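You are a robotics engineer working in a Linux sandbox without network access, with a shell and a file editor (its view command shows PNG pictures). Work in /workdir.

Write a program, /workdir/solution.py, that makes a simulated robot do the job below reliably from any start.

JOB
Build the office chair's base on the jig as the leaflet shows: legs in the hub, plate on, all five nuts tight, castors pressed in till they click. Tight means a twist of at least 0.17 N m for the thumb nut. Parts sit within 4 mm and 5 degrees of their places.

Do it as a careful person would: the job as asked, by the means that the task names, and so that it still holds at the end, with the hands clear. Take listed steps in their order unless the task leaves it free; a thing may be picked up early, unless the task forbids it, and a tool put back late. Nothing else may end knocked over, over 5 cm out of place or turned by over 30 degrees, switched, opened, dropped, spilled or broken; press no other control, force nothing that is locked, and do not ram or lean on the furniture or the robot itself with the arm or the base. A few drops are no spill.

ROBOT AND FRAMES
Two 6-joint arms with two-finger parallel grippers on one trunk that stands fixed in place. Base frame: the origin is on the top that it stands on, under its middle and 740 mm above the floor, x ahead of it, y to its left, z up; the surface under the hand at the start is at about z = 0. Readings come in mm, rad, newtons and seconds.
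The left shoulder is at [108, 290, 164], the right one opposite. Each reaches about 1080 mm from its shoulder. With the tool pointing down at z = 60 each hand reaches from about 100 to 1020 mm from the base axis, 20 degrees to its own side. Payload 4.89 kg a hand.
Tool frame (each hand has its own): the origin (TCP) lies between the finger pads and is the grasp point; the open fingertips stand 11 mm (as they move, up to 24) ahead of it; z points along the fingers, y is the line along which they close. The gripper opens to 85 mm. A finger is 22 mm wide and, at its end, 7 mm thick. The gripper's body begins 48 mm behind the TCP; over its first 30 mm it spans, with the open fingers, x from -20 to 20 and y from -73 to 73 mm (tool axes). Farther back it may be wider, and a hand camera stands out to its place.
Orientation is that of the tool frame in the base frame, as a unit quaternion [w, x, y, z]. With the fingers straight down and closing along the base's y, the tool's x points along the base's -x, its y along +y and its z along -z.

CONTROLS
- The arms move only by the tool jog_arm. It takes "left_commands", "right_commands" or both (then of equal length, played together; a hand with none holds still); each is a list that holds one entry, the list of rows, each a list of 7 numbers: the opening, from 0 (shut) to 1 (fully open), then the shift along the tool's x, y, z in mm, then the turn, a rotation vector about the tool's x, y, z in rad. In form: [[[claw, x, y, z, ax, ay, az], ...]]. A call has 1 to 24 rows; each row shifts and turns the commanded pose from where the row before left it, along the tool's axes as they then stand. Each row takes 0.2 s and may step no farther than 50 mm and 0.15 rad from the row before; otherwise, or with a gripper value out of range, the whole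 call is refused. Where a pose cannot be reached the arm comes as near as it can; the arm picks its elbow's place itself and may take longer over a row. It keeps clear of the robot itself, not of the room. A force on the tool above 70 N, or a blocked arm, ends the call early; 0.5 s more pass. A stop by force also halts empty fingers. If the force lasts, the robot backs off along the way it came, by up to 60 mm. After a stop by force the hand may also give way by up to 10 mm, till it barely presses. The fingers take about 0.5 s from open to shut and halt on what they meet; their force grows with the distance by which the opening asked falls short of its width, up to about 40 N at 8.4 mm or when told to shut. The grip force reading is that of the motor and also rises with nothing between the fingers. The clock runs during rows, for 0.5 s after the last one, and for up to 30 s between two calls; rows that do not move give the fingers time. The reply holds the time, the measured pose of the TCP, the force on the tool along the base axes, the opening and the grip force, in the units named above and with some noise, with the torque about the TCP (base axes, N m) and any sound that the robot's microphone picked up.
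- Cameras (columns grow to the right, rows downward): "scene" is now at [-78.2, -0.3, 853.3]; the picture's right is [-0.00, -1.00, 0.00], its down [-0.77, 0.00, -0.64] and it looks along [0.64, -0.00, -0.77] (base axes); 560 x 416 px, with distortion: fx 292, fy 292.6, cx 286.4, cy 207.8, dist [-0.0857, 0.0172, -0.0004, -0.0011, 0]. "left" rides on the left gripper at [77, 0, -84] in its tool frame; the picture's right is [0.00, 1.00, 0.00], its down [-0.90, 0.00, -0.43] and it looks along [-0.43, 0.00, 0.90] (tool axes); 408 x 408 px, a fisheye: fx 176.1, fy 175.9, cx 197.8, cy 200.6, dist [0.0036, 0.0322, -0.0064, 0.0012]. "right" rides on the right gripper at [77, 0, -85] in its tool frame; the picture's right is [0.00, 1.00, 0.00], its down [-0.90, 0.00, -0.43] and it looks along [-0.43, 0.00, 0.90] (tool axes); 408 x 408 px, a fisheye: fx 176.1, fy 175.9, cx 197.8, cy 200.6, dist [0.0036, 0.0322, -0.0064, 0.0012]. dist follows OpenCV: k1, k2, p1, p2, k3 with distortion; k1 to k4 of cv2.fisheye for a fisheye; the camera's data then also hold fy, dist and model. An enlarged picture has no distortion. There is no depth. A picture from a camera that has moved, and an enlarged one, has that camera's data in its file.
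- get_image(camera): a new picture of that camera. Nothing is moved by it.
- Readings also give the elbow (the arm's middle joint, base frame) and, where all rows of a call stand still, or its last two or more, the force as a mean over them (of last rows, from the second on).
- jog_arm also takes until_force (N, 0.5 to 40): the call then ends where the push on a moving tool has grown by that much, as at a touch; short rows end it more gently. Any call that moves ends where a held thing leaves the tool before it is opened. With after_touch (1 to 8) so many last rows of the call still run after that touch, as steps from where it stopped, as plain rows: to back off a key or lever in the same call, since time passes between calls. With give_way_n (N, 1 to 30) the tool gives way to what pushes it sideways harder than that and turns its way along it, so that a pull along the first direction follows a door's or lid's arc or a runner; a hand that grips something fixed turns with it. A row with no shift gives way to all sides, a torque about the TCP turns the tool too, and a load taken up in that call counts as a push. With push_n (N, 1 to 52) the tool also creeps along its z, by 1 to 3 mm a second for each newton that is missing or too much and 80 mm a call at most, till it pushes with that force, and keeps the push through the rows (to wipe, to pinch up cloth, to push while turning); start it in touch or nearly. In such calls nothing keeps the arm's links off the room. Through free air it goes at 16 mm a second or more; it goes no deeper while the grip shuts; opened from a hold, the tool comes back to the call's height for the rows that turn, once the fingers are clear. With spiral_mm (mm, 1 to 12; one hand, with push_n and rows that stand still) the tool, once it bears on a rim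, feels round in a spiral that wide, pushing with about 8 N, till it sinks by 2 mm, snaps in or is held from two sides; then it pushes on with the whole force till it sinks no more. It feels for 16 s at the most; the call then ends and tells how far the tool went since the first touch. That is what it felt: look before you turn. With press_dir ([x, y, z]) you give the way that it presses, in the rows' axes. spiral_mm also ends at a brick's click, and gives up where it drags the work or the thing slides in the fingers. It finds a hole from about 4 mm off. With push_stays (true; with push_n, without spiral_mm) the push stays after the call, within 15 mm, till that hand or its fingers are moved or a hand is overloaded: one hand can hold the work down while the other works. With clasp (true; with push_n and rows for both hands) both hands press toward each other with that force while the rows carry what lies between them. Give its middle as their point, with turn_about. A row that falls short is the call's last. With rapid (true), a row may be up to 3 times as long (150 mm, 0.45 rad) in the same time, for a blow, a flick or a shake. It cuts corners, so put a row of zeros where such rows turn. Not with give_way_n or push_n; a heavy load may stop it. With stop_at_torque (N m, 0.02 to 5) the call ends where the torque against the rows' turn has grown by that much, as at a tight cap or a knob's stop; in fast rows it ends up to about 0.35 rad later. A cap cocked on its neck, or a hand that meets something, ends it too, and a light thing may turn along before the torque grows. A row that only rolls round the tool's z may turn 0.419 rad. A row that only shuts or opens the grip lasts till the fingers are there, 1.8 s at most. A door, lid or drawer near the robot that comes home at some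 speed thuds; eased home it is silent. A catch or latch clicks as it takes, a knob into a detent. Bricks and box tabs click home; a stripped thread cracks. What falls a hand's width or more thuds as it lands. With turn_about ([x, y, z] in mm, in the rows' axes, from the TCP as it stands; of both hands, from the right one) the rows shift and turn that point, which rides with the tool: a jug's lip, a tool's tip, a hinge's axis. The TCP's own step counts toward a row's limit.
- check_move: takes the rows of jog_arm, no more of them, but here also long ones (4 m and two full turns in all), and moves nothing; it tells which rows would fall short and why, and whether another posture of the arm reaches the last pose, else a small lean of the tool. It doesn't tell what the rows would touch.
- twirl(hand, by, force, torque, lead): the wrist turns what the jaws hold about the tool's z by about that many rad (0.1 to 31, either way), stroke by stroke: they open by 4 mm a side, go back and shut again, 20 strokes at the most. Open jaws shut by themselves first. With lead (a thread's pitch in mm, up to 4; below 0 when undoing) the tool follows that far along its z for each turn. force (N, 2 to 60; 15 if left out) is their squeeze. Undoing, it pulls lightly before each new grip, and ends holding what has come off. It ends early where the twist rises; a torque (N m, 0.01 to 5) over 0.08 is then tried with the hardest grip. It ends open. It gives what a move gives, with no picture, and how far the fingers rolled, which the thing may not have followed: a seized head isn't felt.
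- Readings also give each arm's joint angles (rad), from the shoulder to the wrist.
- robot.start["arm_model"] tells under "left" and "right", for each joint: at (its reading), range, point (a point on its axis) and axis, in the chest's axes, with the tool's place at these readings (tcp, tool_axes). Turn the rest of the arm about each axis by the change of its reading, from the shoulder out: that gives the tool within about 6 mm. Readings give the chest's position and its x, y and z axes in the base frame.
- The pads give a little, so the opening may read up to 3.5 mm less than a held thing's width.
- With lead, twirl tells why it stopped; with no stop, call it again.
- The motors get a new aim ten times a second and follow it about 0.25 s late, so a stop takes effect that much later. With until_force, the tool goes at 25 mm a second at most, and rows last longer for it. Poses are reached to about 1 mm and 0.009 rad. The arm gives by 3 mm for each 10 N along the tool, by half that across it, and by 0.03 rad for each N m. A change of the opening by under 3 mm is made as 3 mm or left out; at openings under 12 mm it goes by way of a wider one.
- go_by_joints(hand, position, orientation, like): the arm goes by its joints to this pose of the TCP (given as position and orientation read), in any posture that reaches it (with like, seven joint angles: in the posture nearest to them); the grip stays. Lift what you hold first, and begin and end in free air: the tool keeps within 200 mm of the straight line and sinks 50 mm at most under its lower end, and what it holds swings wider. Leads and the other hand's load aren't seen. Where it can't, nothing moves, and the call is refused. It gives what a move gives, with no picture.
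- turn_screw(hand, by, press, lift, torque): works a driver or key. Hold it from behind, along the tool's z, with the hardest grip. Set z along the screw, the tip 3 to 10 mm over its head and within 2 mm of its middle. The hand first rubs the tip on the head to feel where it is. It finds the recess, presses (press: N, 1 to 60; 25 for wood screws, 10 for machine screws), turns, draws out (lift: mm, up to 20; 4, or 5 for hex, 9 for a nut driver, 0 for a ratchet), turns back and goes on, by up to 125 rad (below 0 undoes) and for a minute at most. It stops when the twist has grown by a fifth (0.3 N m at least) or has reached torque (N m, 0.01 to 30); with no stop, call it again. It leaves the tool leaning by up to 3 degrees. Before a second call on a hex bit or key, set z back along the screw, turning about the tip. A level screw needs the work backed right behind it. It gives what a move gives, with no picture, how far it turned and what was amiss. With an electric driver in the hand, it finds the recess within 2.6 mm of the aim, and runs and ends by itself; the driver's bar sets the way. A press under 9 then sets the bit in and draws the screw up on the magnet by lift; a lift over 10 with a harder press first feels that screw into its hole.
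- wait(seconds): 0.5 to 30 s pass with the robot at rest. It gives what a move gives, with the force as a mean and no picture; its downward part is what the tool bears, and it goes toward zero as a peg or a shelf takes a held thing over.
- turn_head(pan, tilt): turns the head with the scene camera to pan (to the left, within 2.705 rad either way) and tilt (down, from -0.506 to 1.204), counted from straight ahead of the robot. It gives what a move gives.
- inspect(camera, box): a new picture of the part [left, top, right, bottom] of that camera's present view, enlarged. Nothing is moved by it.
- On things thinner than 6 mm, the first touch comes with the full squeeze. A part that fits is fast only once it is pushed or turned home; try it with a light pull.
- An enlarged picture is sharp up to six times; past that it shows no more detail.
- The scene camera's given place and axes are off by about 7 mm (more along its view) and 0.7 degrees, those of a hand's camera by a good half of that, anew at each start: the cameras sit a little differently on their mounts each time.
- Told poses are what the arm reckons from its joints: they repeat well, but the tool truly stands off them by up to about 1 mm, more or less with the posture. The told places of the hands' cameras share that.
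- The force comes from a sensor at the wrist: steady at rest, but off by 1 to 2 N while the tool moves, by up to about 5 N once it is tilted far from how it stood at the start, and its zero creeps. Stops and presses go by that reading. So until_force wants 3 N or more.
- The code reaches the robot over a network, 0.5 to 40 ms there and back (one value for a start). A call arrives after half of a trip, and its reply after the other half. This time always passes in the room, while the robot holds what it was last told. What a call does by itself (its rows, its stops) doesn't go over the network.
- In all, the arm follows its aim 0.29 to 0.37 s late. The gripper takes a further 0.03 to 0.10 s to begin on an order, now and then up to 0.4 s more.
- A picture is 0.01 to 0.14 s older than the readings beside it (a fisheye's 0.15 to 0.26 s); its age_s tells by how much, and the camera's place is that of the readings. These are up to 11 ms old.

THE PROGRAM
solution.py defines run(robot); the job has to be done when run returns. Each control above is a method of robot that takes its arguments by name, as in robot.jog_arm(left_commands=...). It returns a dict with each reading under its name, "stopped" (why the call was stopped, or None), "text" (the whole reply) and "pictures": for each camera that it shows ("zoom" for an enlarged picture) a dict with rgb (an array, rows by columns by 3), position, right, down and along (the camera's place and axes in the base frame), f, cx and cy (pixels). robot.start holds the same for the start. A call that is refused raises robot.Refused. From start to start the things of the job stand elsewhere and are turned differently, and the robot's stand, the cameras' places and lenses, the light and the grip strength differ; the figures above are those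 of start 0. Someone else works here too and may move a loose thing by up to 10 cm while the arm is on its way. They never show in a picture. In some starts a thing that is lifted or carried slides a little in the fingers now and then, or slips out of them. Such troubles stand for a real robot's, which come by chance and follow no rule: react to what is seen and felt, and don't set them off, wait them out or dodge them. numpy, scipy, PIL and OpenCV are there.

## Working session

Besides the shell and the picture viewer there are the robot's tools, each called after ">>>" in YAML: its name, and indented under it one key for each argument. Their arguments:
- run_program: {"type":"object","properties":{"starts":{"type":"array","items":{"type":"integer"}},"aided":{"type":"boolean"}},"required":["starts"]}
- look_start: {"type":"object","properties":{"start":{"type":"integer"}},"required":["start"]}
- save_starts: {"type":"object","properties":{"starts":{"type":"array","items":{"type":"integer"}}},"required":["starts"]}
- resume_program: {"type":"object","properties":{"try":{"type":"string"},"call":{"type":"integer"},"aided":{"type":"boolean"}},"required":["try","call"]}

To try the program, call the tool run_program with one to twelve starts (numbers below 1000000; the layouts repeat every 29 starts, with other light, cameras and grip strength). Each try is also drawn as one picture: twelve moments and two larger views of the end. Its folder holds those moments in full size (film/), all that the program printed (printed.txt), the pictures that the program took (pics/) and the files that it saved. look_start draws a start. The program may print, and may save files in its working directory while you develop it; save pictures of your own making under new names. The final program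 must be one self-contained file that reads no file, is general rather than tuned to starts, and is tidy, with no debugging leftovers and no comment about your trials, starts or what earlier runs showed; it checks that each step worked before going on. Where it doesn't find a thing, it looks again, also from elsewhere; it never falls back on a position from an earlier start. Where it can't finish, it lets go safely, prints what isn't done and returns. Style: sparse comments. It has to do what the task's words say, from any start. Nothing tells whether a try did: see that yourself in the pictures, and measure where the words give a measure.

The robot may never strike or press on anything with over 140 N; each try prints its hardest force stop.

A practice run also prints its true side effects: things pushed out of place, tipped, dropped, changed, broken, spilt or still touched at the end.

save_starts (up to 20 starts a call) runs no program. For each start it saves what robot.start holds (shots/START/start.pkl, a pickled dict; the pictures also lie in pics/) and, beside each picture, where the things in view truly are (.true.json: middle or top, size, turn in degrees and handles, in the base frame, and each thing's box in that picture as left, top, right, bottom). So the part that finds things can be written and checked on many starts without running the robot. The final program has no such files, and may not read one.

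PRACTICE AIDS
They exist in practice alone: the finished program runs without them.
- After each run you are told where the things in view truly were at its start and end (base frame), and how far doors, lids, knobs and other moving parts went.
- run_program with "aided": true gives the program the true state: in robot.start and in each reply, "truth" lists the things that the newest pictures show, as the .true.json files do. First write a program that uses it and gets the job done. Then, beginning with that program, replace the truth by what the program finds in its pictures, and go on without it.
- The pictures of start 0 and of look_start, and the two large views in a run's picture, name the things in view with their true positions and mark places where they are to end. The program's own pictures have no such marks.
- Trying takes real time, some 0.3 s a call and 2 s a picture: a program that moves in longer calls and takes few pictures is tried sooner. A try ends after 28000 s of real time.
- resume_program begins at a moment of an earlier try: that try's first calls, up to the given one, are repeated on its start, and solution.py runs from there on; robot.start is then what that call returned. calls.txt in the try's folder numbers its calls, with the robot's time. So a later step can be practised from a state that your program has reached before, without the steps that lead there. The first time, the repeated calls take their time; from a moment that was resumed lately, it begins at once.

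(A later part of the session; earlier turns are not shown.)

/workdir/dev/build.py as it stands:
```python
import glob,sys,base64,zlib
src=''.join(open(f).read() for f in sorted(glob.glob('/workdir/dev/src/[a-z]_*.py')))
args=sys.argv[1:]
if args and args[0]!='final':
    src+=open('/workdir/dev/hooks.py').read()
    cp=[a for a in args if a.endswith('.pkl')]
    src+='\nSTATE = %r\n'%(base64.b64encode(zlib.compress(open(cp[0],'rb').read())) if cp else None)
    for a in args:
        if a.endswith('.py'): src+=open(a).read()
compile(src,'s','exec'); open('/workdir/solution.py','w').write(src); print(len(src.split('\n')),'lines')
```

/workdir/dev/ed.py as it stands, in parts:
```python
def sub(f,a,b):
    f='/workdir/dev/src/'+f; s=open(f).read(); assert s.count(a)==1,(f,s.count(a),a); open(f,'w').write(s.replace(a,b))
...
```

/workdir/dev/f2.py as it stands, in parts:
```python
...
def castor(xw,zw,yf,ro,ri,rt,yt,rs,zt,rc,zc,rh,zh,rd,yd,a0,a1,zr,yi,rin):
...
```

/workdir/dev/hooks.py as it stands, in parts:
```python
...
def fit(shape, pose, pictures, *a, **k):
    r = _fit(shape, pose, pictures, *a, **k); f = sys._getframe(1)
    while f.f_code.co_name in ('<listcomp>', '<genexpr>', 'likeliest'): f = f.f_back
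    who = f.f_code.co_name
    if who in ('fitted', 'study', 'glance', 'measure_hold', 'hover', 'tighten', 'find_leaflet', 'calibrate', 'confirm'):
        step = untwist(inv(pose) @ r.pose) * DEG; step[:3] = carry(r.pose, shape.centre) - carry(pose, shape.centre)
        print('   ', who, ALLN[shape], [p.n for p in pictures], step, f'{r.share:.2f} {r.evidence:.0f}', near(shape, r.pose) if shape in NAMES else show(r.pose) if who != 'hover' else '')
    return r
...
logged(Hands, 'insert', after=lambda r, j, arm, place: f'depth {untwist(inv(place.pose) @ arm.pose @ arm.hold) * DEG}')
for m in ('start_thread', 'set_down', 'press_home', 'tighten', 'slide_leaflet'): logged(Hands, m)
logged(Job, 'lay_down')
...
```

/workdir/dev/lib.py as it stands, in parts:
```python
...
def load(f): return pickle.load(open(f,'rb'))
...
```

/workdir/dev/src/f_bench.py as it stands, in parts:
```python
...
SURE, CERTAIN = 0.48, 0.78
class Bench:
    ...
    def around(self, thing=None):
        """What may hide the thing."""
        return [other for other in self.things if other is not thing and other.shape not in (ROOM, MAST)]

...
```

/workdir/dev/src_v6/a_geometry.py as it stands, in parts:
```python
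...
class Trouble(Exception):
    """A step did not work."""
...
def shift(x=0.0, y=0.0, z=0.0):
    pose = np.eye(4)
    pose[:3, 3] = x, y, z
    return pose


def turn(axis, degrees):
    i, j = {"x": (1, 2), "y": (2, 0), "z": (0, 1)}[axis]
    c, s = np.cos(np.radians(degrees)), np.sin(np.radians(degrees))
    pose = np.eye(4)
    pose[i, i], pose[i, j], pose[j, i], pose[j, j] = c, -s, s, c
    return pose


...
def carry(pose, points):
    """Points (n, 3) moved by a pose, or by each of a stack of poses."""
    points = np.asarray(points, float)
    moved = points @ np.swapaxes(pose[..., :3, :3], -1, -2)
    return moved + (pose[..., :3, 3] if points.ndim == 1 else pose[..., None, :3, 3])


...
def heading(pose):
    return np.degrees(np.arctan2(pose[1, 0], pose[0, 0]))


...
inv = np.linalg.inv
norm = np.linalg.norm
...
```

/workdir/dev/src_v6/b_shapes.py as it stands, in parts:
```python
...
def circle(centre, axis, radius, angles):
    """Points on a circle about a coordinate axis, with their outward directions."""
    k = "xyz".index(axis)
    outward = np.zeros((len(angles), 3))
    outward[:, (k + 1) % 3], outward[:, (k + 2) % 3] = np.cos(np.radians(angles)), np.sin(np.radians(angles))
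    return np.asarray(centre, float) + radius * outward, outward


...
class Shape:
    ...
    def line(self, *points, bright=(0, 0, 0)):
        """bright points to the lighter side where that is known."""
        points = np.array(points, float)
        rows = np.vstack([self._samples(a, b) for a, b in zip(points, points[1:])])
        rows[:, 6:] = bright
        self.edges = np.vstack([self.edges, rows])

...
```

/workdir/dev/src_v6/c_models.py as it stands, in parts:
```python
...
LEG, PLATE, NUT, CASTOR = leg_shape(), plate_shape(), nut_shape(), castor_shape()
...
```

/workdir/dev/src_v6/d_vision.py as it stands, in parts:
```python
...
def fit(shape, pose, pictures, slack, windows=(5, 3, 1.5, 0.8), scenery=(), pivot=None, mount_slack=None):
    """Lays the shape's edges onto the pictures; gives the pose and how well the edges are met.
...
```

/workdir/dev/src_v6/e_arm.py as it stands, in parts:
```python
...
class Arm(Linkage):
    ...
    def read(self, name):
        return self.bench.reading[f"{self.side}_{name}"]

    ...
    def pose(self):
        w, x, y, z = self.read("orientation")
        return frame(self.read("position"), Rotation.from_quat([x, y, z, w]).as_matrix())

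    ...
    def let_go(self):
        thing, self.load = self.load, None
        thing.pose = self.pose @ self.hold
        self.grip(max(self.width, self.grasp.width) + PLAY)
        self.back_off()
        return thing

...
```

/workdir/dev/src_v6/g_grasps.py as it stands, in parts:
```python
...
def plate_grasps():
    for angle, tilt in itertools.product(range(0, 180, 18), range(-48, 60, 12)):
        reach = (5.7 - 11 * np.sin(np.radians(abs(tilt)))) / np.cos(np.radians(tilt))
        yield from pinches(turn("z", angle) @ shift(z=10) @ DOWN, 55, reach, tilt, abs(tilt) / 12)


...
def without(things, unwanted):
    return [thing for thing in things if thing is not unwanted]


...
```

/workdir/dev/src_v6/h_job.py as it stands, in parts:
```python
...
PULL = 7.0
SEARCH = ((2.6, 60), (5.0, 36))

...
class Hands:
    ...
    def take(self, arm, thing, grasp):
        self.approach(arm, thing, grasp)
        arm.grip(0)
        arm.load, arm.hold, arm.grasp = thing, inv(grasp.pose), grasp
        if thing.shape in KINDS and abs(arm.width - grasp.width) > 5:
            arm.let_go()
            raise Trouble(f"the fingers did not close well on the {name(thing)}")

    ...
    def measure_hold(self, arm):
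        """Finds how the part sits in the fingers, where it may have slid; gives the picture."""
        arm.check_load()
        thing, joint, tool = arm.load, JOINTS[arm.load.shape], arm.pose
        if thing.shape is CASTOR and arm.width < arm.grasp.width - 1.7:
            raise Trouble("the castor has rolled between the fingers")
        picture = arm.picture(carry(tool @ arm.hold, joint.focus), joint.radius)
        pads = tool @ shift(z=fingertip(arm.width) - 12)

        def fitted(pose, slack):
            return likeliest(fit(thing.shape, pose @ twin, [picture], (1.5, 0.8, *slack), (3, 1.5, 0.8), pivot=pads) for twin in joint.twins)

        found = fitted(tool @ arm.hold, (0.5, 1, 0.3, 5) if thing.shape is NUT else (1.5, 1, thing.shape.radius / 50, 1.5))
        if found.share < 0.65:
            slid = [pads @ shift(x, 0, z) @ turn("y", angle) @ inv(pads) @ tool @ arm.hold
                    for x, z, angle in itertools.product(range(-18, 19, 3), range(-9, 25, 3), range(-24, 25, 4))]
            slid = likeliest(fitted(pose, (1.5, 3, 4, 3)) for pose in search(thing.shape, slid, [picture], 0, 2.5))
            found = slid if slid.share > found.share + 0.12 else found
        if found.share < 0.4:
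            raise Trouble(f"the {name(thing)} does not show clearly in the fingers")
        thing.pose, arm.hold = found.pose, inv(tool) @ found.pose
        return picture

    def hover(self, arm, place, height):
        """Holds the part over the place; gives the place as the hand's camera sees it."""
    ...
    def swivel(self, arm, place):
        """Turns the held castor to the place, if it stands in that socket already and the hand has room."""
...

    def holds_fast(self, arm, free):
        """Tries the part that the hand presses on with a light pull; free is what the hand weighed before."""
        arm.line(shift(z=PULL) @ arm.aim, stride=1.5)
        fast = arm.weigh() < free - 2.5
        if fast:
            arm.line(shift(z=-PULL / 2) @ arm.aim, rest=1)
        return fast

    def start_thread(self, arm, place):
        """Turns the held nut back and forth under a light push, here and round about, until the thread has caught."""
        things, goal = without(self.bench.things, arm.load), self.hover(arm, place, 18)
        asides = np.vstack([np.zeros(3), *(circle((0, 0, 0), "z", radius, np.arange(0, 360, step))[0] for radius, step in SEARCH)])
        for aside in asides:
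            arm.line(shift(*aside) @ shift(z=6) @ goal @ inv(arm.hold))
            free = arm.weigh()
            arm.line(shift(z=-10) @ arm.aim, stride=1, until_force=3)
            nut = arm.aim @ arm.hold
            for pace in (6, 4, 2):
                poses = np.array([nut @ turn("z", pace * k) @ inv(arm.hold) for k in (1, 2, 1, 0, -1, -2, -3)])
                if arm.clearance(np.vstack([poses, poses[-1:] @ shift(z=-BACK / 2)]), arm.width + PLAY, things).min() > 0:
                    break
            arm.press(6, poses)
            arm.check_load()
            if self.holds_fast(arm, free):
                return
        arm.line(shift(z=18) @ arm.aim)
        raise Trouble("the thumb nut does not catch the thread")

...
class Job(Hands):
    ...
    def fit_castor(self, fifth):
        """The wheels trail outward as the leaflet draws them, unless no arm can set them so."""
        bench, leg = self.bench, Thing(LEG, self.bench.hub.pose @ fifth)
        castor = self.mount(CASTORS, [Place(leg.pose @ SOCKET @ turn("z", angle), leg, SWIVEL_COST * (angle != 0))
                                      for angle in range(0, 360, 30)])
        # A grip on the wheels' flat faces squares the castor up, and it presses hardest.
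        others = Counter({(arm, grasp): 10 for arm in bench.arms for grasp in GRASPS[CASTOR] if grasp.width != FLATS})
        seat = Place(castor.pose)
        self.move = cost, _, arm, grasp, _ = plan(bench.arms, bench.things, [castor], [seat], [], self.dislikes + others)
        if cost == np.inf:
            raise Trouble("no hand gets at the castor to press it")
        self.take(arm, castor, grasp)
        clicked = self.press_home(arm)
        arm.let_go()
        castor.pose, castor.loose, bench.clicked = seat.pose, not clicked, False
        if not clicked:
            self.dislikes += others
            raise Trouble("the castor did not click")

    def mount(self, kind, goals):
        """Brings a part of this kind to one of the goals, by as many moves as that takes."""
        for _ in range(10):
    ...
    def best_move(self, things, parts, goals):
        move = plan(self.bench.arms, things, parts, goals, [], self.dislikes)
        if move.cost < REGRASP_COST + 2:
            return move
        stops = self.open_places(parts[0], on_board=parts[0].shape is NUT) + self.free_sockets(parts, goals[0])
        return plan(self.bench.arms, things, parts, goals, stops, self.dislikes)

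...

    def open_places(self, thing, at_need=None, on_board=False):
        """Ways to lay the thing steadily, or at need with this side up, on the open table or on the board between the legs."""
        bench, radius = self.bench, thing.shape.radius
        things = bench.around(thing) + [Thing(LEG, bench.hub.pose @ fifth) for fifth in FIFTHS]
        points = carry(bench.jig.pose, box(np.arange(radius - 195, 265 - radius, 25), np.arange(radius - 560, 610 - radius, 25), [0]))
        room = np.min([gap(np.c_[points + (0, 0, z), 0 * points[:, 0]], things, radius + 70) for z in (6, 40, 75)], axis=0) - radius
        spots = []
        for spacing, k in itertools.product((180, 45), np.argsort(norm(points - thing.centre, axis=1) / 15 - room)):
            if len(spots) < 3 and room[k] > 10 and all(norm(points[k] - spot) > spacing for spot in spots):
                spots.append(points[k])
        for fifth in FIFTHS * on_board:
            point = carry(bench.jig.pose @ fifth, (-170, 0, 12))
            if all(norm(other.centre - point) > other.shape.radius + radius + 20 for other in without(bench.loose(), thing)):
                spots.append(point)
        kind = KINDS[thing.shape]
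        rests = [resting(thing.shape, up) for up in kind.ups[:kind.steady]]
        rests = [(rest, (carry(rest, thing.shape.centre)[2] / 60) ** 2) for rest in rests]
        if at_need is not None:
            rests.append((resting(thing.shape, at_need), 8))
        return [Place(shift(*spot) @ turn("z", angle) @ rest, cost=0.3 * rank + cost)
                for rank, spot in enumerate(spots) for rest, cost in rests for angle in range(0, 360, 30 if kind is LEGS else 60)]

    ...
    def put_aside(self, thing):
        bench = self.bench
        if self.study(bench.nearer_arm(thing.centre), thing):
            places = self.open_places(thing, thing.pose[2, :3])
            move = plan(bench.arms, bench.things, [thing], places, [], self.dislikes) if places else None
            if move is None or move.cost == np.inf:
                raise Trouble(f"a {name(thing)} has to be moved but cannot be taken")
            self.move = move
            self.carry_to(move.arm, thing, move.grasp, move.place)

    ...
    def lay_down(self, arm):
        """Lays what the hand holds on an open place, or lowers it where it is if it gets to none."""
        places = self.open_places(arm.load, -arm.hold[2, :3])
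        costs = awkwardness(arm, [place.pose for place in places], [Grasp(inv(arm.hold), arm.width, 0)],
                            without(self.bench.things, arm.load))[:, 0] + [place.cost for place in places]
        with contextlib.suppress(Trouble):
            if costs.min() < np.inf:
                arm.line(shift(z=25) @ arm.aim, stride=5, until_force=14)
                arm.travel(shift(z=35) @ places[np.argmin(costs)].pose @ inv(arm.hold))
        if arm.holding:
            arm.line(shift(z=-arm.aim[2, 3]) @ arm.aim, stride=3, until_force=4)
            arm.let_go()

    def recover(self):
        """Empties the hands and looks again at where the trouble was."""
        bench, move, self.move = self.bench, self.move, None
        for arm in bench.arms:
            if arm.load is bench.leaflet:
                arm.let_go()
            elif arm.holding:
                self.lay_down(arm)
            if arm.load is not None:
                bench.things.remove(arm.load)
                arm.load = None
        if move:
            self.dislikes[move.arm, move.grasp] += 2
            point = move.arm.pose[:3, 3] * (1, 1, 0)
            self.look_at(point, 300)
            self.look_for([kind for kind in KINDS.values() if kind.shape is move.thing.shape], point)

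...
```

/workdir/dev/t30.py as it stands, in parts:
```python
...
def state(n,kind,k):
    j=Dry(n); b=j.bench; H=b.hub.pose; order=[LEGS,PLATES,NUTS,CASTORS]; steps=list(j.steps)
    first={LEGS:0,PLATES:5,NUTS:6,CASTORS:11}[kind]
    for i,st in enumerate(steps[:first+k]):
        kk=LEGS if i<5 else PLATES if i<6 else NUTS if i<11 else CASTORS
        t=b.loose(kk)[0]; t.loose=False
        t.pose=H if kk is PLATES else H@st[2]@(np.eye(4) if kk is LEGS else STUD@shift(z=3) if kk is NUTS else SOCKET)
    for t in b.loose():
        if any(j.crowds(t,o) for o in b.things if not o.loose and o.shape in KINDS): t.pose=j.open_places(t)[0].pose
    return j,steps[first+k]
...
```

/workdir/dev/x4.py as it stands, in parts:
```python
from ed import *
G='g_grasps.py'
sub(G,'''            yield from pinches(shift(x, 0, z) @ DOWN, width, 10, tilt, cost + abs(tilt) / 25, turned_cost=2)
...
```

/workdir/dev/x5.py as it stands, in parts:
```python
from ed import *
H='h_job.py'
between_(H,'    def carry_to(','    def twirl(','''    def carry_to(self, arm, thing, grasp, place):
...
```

```bash
cd /workdir/dev; python3 - <<'E'
from ed import *
sub('g_grasps.py','55, reach, tilt, abs(tilt) / 12)','55, reach, tilt, abs(tilt) / 12 + (tilt / 30) ** 4)')
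sub('h_job.py','SEARCH = ((2.6, 60), (5.0, 36))','SEARCH = [(0, 0)] * 2 + [(radius, angle) for radius in (2.5, 4.5) for angle in range(0, 360, 60)]')
sub('h_job.py','''        things, goal = without(self.bench.things, arm.load), self.hover(arm, place, 18)
        asides = np.vstack([np.zeros(3), *(circle((0, 0, 0), "z", radius, np.arange(0, 360, step))[0] for radius, step in SEARCH)])
        for aside in asides:
            arm.line(shift(*aside) @ shift(z=6) @ goal @ inv(arm.hold))
''','''        things = without(self.bench.things, arm.load)
        for radius, angle in SEARCH:
            goal = self.hover(arm, place, 18)
            arm.line(shift(*carry(turn("z", angle), (radius, 0, 6))) @ goal @ inv(arm.hold))
''')
sub('h_job.py','''            if self.holds_fast(arm, free):
                return
        arm.line(shift(z=18) @ arm.aim)
        raise''','''            if self.holds_fast(arm, free):
                return
            arm.line(shift(z=12) @ arm.aim)
        raise''')
sub('h_job.py','''        thing.pose, arm.hold = found.pose, inv(tool) @ found.pose
        return picture''','''        spun = heading(inv(tool @ arm.hold) @ found.pose) if thing.shape is NUT else 0
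        thing.pose = found.pose @ turn("z", -spun)
        arm.hold = inv(tool) @ thing.pose
        return picture''')
sub('h_job.py','''    def holds_fast(self, arm, free):''','''    def straighten(self, arm, castor, grasp, place):
        """Swivels a pressed castor back if it has turned away from the place."""
        def askew():
            picture = arm.picture(castor.centre, CASTOR.radius + 12)
            found = fit(CASTOR, castor.pose, [picture], (1.5, 1.5, 2, 0.3, 0.3, 8), scenery=self.bench.around(castor), pivot=castor.pose)
            castor.pose = found.pose if found.share >= SURE else place.pose
            return abs(heading(inv(place.pose) @ castor.pose))

        for _ in range(3):
            if askew() < 3:
                return
            self.take(arm, castor, grasp)
            for _ in range(3):
                if askew() > 1.5:
                    arm.hold = inv(arm.aim) @ castor.pose
                    self.swivel(arm, place)
                    castor.pose = arm.aim @ arm.hold
            arm.let_go()

    def holds_fast(self, arm, free):''')
sub('h_job.py','''            raise Trouble("the castor did not click")
''','''            raise Trouble("the castor did not click")
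        with contextlib.suppress(Trouble):
            self.straighten(arm, castor, grasp, seat)
''')
sub('h_job.py','''            if arm.load is bench.leaflet:
                arm.let_go()''','''            if arm.load is not None and not arm.load.loose:
                arm.let_go()''')
sub('h_job.py','def open_places(self, thing, at_need=None, on_board=False):','def open_places(self, thing, near, at_need=None, on_board=False):')
sub('h_job.py','norm(points - thing.centre, axis=1) / 15 - room','norm(points - near, axis=1) / 15 - room')
sub('h_job.py','self.open_places(parts[0], on_board=','self.open_places(parts[0], parts[0].centre, on_board=')
sub('h_job.py','self.open_places(thing, thing.pose[2, :3])','self.open_places(thing, thing.centre, thing.pose[2, :3])')
sub('h_job.py','places = self.open_places(arm.load, -arm.hold[2, :3])','places = self.open_places(arm.load, carry(arm.mirror, (650, -400, 0)), -arm.hold[2, :3])')
E
sed -i 's/j.open_places(t)\[0\]/j.open_places(t,t.centre)[0]/' t30.py; grep -n "open_places" *.py | cut -c1-120; sed -n '/def tighten/,/^# ---/p' src/h_job.py; cat e31.py; cat t16.py
```

```text
e31.py:8:        m = j.move = j.best_move(b.things, [leg], [p for p in j.open_places(leg) if p.pose[2, :3] @ up > .9])
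t30.py:12:        if any(j.crowds(t,o) for o in b.things if not o.loose and o.shape in KINDS): t.pose=j.open_places(t,t.
t34.py:8:    G=GRASPS[LEG]; th=without(b.things,t); places=j.open_places(t)
t35.py:6:th=without(b.things,t); stand=[p for p in j.open_places(t) if p.pose[2,0]>.9]
x4.py:22:            self.put_down(thing, self.open_places(thing, thing.pose[2, :3]))
x4.py:30:                                for place in self.open_places(leg, up) for z in (0, 15, 30)])
    def tighten(self, nut, seat):
        """Runs the nut down its stud to the torque, and sees that it has come down on the plate."""
        bench = self.bench
        nut.pose = seat @ shift(z=np.clip((inv(seat) @ nut.pose)[2, 3], 0, THREAD)) @ turn("z", heading(inv(seat) @ nut.pose))
        grasps = [grasp for grasp in GRASPS[NUT] if lean(grasp.pose) > 179 and grasp.cost < 1]
        costs = [awkwardness(arm, [nut.pose], grasps, without(bench.things, nut))[0]
                 + norm(arm.solve(nut.pose @ np.array([grasp.pose for grasp in grasps]))[0] - arm.joints, axis=1) / 4
                 for arm in bench.arms]
        k, g = np.unravel_index(np.argmin(costs), np.shape(costs))
        if costs[k][g] == np.inf:
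            raise Trouble("no hand gets straight over the thumb nut")
        arm = bench.arms[k]
        self.approach(arm, nut, grasps[g])
        above = nut.pose @ grasps[g].pose @ shift(z=-BACK)
        stopped = self.twirl(arm, 2 * np.pi * (THREAD + 2.5))
        arm.travel(above)
        picture = arm.picture(nut.centre, NUT.radius + 10)
        nut.pose, share, _ = likeliest([fit(NUT, nut.pose @ shift(z=-drop) @ turn("z", angle), [picture], (0.3, 0.3, 2, 0.5, 0.5, 8),
                                            (2, 1.2, 0.8), bench.around(nut)) for drop in (0, 2.5, 5) for angle in (0, 15, 30)])
        if "torque" not in stopped or share < SURE:
            raise Trouble("the thumb nut did not come tight")
        if (inv(seat) @ nut.pose)[2, 3] > THREAD / 2:
            self.approach(arm, nut, min(grasps, key=lambda grasp: apart(nut.pose @ grasp.pose, above)[1]))
            self.twirl(arm, -2 * np.pi * (THREAD / 2 + 1))
            raise Trouble("the thumb nut stuck above the plate")

    def measure_leaflet(self):
        bench, pictures = self.bench, []
        for arm, y in ((bench.right, -80), (bench.left, 80)):
            if arm.regard(carry(bench.leaflet.pose, (50, y, 0)), 520):
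                pictures.append(arm.picture())
        if pictures:
            bench.find_leaflet(pictures)

    def leaflet_move(self, goal):
        return plan(self.bench.arms, self.bench.things, [self.bench.leaflet], [Place(goal)], [], Counter())

    def slide_leaflet(self, goal):
        cost, leaflet, arm, grasp, _ = self.leaflet_move(goal)
        if cost == np.inf:
            raise Trouble("the leaflet is out of reach")
        self.take(arm, leaflet, grasp)
        for pose in (shift(z=4) @ leaflet.pose, shift(z=4) @ goal, goal):
            if arm.line(pose @ grasp.pose, stride=5, until_force=8):
                break
        arm.let_go()
        self.measure_leaflet()
        if apart(leaflet.pose, goal)[0] > 15:
            raise Trouble("the leaflet did not slide to where it should")


# ---------------------------------------------------------------- the job
def run(robot):
    j = Job(robot); b = j.bench
    def topple(up):
      for _ in range(5):
        leg = b.loose(LEGS)[0]
        j.study(b.right, leg); leg = b.loose(LEGS)[0]; print('NOW up', leg.pose[2, :3], near(LEG, leg.pose))
        if leg.pose[2, :3] @ up > .9: return
        m = j.move = j.best_move(b.things, [leg], [p for p in j.open_places(leg) if p.pose[2, :3] @ up > .9])
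        if m.cost == np.inf: print('no way'); return
        j.carry_to(m.arm, leg, m.grasp, m.place)
    for st in j.steps[:4]: j.attempt(*st)
    j.attempt('topple', topple, (0, 1, 0))
    j.attempt('topple2', topple, (0, 0, -1))
    j.attempt(*j.steps[4])
# offline dry run of the planner on true layouts
exec(open('lib.py').read().replace('__file__','"lib.py"'))
print({name(Thing(s,None)):len(g) for s,g in GRASPS.items()})
SEED=int(os.environ.get('SEED',0))
class Dry(Job):
    def __init__(s,n):
        Job.__init__(s,FakeRobot(n)); s.bench=true_bench(n); s.leaflet_home=s.bench.leaflet.pose; s.steps.pop(0); s.log=[]; r=np.random.default_rng(n+SEED)
        for t in s.bench.loose(CASTORS):
            if abs(t.pose[2,1])>.9 and r.random()<.5: t.pose=t.pose@shift(*CASTOR.centre)@turn('x',180)@shift(*-CASTOR.centre)
    def study(s,arm,thing):
        return True
    def take(s,arm,thing,grasp):
        arm.load,arm.hold,arm.grasp=thing,inv(grasp.pose),grasp; arm.let_go=lambda: setattr(arm,'load',None); s.log.append(f'{arm.side[0].upper()}{name(thing)[:2]}{s.move.cost:.0f}')
    def lift(s,arm): pass
    def swivel(s,arm,place):
        arm.aim=arm.load.pose@inv(arm.hold); arm.jog=lambda *a,**k: None; arm.bench.reading[arm.side+'_gripper_width']=arm.grasp.width
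        r=Job.swivel(s,arm,place)
        if r: arm.load.pose=place.pose; s.log[-1]+='~'
        return r
    def set_down(s,arm,place): arm.load.pose=place.pose; s.log[-1]+='>table'
    def insert(s,arm,place):
        if place.cost: s.log[-1]+={-2:'>own',2:'>OTHER',40:'(SWIVEL)'}[place.cost]
        arm.load.pose=place.pose
    def start_thread(s,arm,place): arm.load.pose=place.pose
    def press_home(s,arm): return True
    def glance(s,arm,thing,slack=None): return True
    def tighten(s,nut,seat):
        g=[g for g in GRASPS[NUT] if lean(g.pose)>179 and g.cost<1]
        c=min(awkwardness(a,[nut.pose],g,without(s.bench.things,nut)).min() for a in s.bench.arms)
        if c>2: s.log.append(f'twirl{c:.0f}')
    def slide_leaflet(s,goal):
        b=s.bench; c=plan(b.arms,b.things,[b.leaflet],[Place(goal)],[],Counter())
        s.log.append(f'LEAF{(goal-s.leaflet_home)[0,3]:.0f},{(goal-s.leaflet_home)[1,3]:.0f}[{c.arm.side[0]}{c.cost:.0f}]'); b.leaflet.pose=goal
    def recover(s): pass
ATTEMPTS=1
if __name__=='__main__':
  for n in map(int,sys.argv[1:]) if sys.argv[1:] else range(18):
    j=Dry(n); t0=time.time()
    for st in j.steps:
        ok=j.attempt(*st); j.log.append('|')
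        if not ok: break
    j.move_leaflet(j.leaflet_home) if apart(j.leaflet_home,j.bench.leaflet.pose)[0]>15 else 0
    print(n,true_hub(n)[:2],' '.join(j.log),f'{time.time()-t0:.0f}s',flush=True)
```

```bash
cd /workdir/dev; sed -i 's/    def press_home(s,arm): return True/    def press_home(s,arm): return True\n    def straighten(s,*a): pass/' t16.py; python3 - <<'E'
s=open('hooks.py').read()
s=s.replace("if who in ('fitted',","if who in ('askew', 'fitted',")
s=s.replace("for m in ('start_thread',","for m in ('straighten', 'start_thread',")
open('hooks.py','w').write(s)
E
(timeout 500 python3 t16.py 10 13 0 1 3 > /tmp/o1.txt 2>&1 &); timeout 500 python3 t16.py 6 14 16 12 17 2>&1 | cut -c1-300; cat /tmp/o1.txt | cut -c1-300; python3 build.py dev
```

```text
{'leg': 90, 'clamp plate': 180, 'thumb nut': 240, 'castor': 366, 'leaflet': 54}
6 [765.  -5.] Lca3>table LEAF0,-200[r1] Lle3 | Rle0 | Lth0>table LEAF0,160[r2] Rle2 | Rle2 | Rle0 | Lcl2 | Lth0 | Lth0 | Lth1 | Lth0 | Lth0 | LEAF0,-80[l1] Lca10 Lca19 | Lca9>own Rca1~ Rca0 | Lca6 Lca0 | Lca6>own Lca0~ Lca0 | Lca5 Rca0 | LEAF0,0[l1] 48s
14 [665.  45.] Rle0 | Rle0 | Rle2 | Rle2 | Rle0 | Lcl0 | Lth0 | Lth0 | Lth0 | Lth0 | Lth1 | LEAF0,-40[l2] Lca4 Lca14 | Lca6>own Rca0~ Rca0 | Lca4 Lca0 | Lca7>own Lca1~ Lca0 | Lca9 Lca1 | LEAF0,0[l2] 30s
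16 [665.  -5.] Rle0 | Lca3>table Rle0 | Rle1 | Rle2 | Rle0 | Lcl0 | Lth0 | Lth0 | Lth0 | Lth0 | Lth0 | Lca15 Rca29 | Lca6>own Rca0~ Rca0 | Lca6>own Lca0~ Lca0 | Lca9>own Rca1~ Lca0 | Lca18>table Lca4 Rca0 | 39s
12 [ 715. -105.] Lca4>table Rle0 | Rle0 | Rle0 | Rle1 | Rle0 | Lcl0 | Lth0 | Lth0 | Lth1 | Lth0 | Lth0 | Lca10 Rca3 | Rca13>table Rca4 Rca0 | Lca6>own Lca0~ Lca0 | Lca6>own Rca0~ Rca0 | Lca11 Rca0 | 33s
17 [715.  45.] Lle2 | Rle0 | LEAF0,160[l1] Rle0 | Rle2 | Rle0 | LEAF0,0[l1] Lcl0 | Lth0 | Lth0 | Lth0 | Lth1 | Lth1 | Lca10 Lca21 | Lca8 Rca0 | Lca11>own Lca1~ Lca0 | Lca8>own Lca0~ Lca0 | Lca12>table Lca4 Rca0 | 29s
{'leg': 90, 'clamp plate': 180, 'thumb nut': 240, 'castor': 366, 'leaflet': 54}
10 [665.  45.] Lca9>table Rle0 | Rle0 | Rle0 | Rle2 | Rle0 | LEAF0,-40[l1] Lcl1 | Lth0 | Lth0 | Lth0 | Lth0 | Lth0 | Lca3 Lca6 | Lca1 Rca0 | Lca6>own Lca0~ Lca0 | Lca7>own Lca0~ Lca0 | Lca9 Lca1 | LEAF0,0[l1] 25s
13 [ 615. -105.] Rle2 | Rle3 | LEAF0,-200[l3] Rle2 | Rle7 | Lth0>table Lth0>table LEAF0,80[l3] Rle0 | Lcl0 | Lth0 | Lth0 | Lth0 | Lth0 | Lth0 | Lca11 Lca23 | Rca7>own Rca0~ Rca0 | Lca8>own Lca0~ Lca0 | Lca8>own Rca0~ Rca0 | Lca12>table Lca4 Rca0 | LEAF0,0[r3] 41s
0 [665.  95.] Lle1 | Rle0 | LEAF0,40[l1] Rle0 | Rle2 | Rle0 | LEAF0,0[l1] Lcl1 | Lth0 | Lth0 | Lth0 | Lth0 | Lth2 | LEAF0,-80[l2] Lca4 Lca2 | Lca4 Rca0 | Lca16>table Lca6>own Lca0~ Lca0 | Lca6>own Lca0~ Lca0 | Lca13>table Lca6>own Lca0~ Lca0 | LEAF0,0[l2] 51s
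1 [615. -55.] Rle0 | Rle1 | LEAF0,120[r5] Rle0 | Rle2 | Rle0 | Lcl0 | Lth0 | Lth0 | Lth0 | Lth0 | Lca4>table Lth0 | Lca6 Lca16 | Lca6>own Rca0~ Rca0 | Lca6>own Lca0~ Lca0 | Lca12>own Rca1~ Rca1 | Lca7>own Rca0~ Rca0 | LEAF0,0[r5] 34s
3 [665.  45.] Rle0 | Rle0 | Rle0 | Rle2 | Rle0 | Lcl0 | Lth0 | Lth0 | Lth0 | Lth1 | Lth6 | Rca12 Rca18 | Lca6>own Rca0~ Rca0 | Lca7>own Lca0~ Lca0 | Lca11>own Lca0~ Lca0 | Lca5 Lca1 | 27s
1880 lines
```

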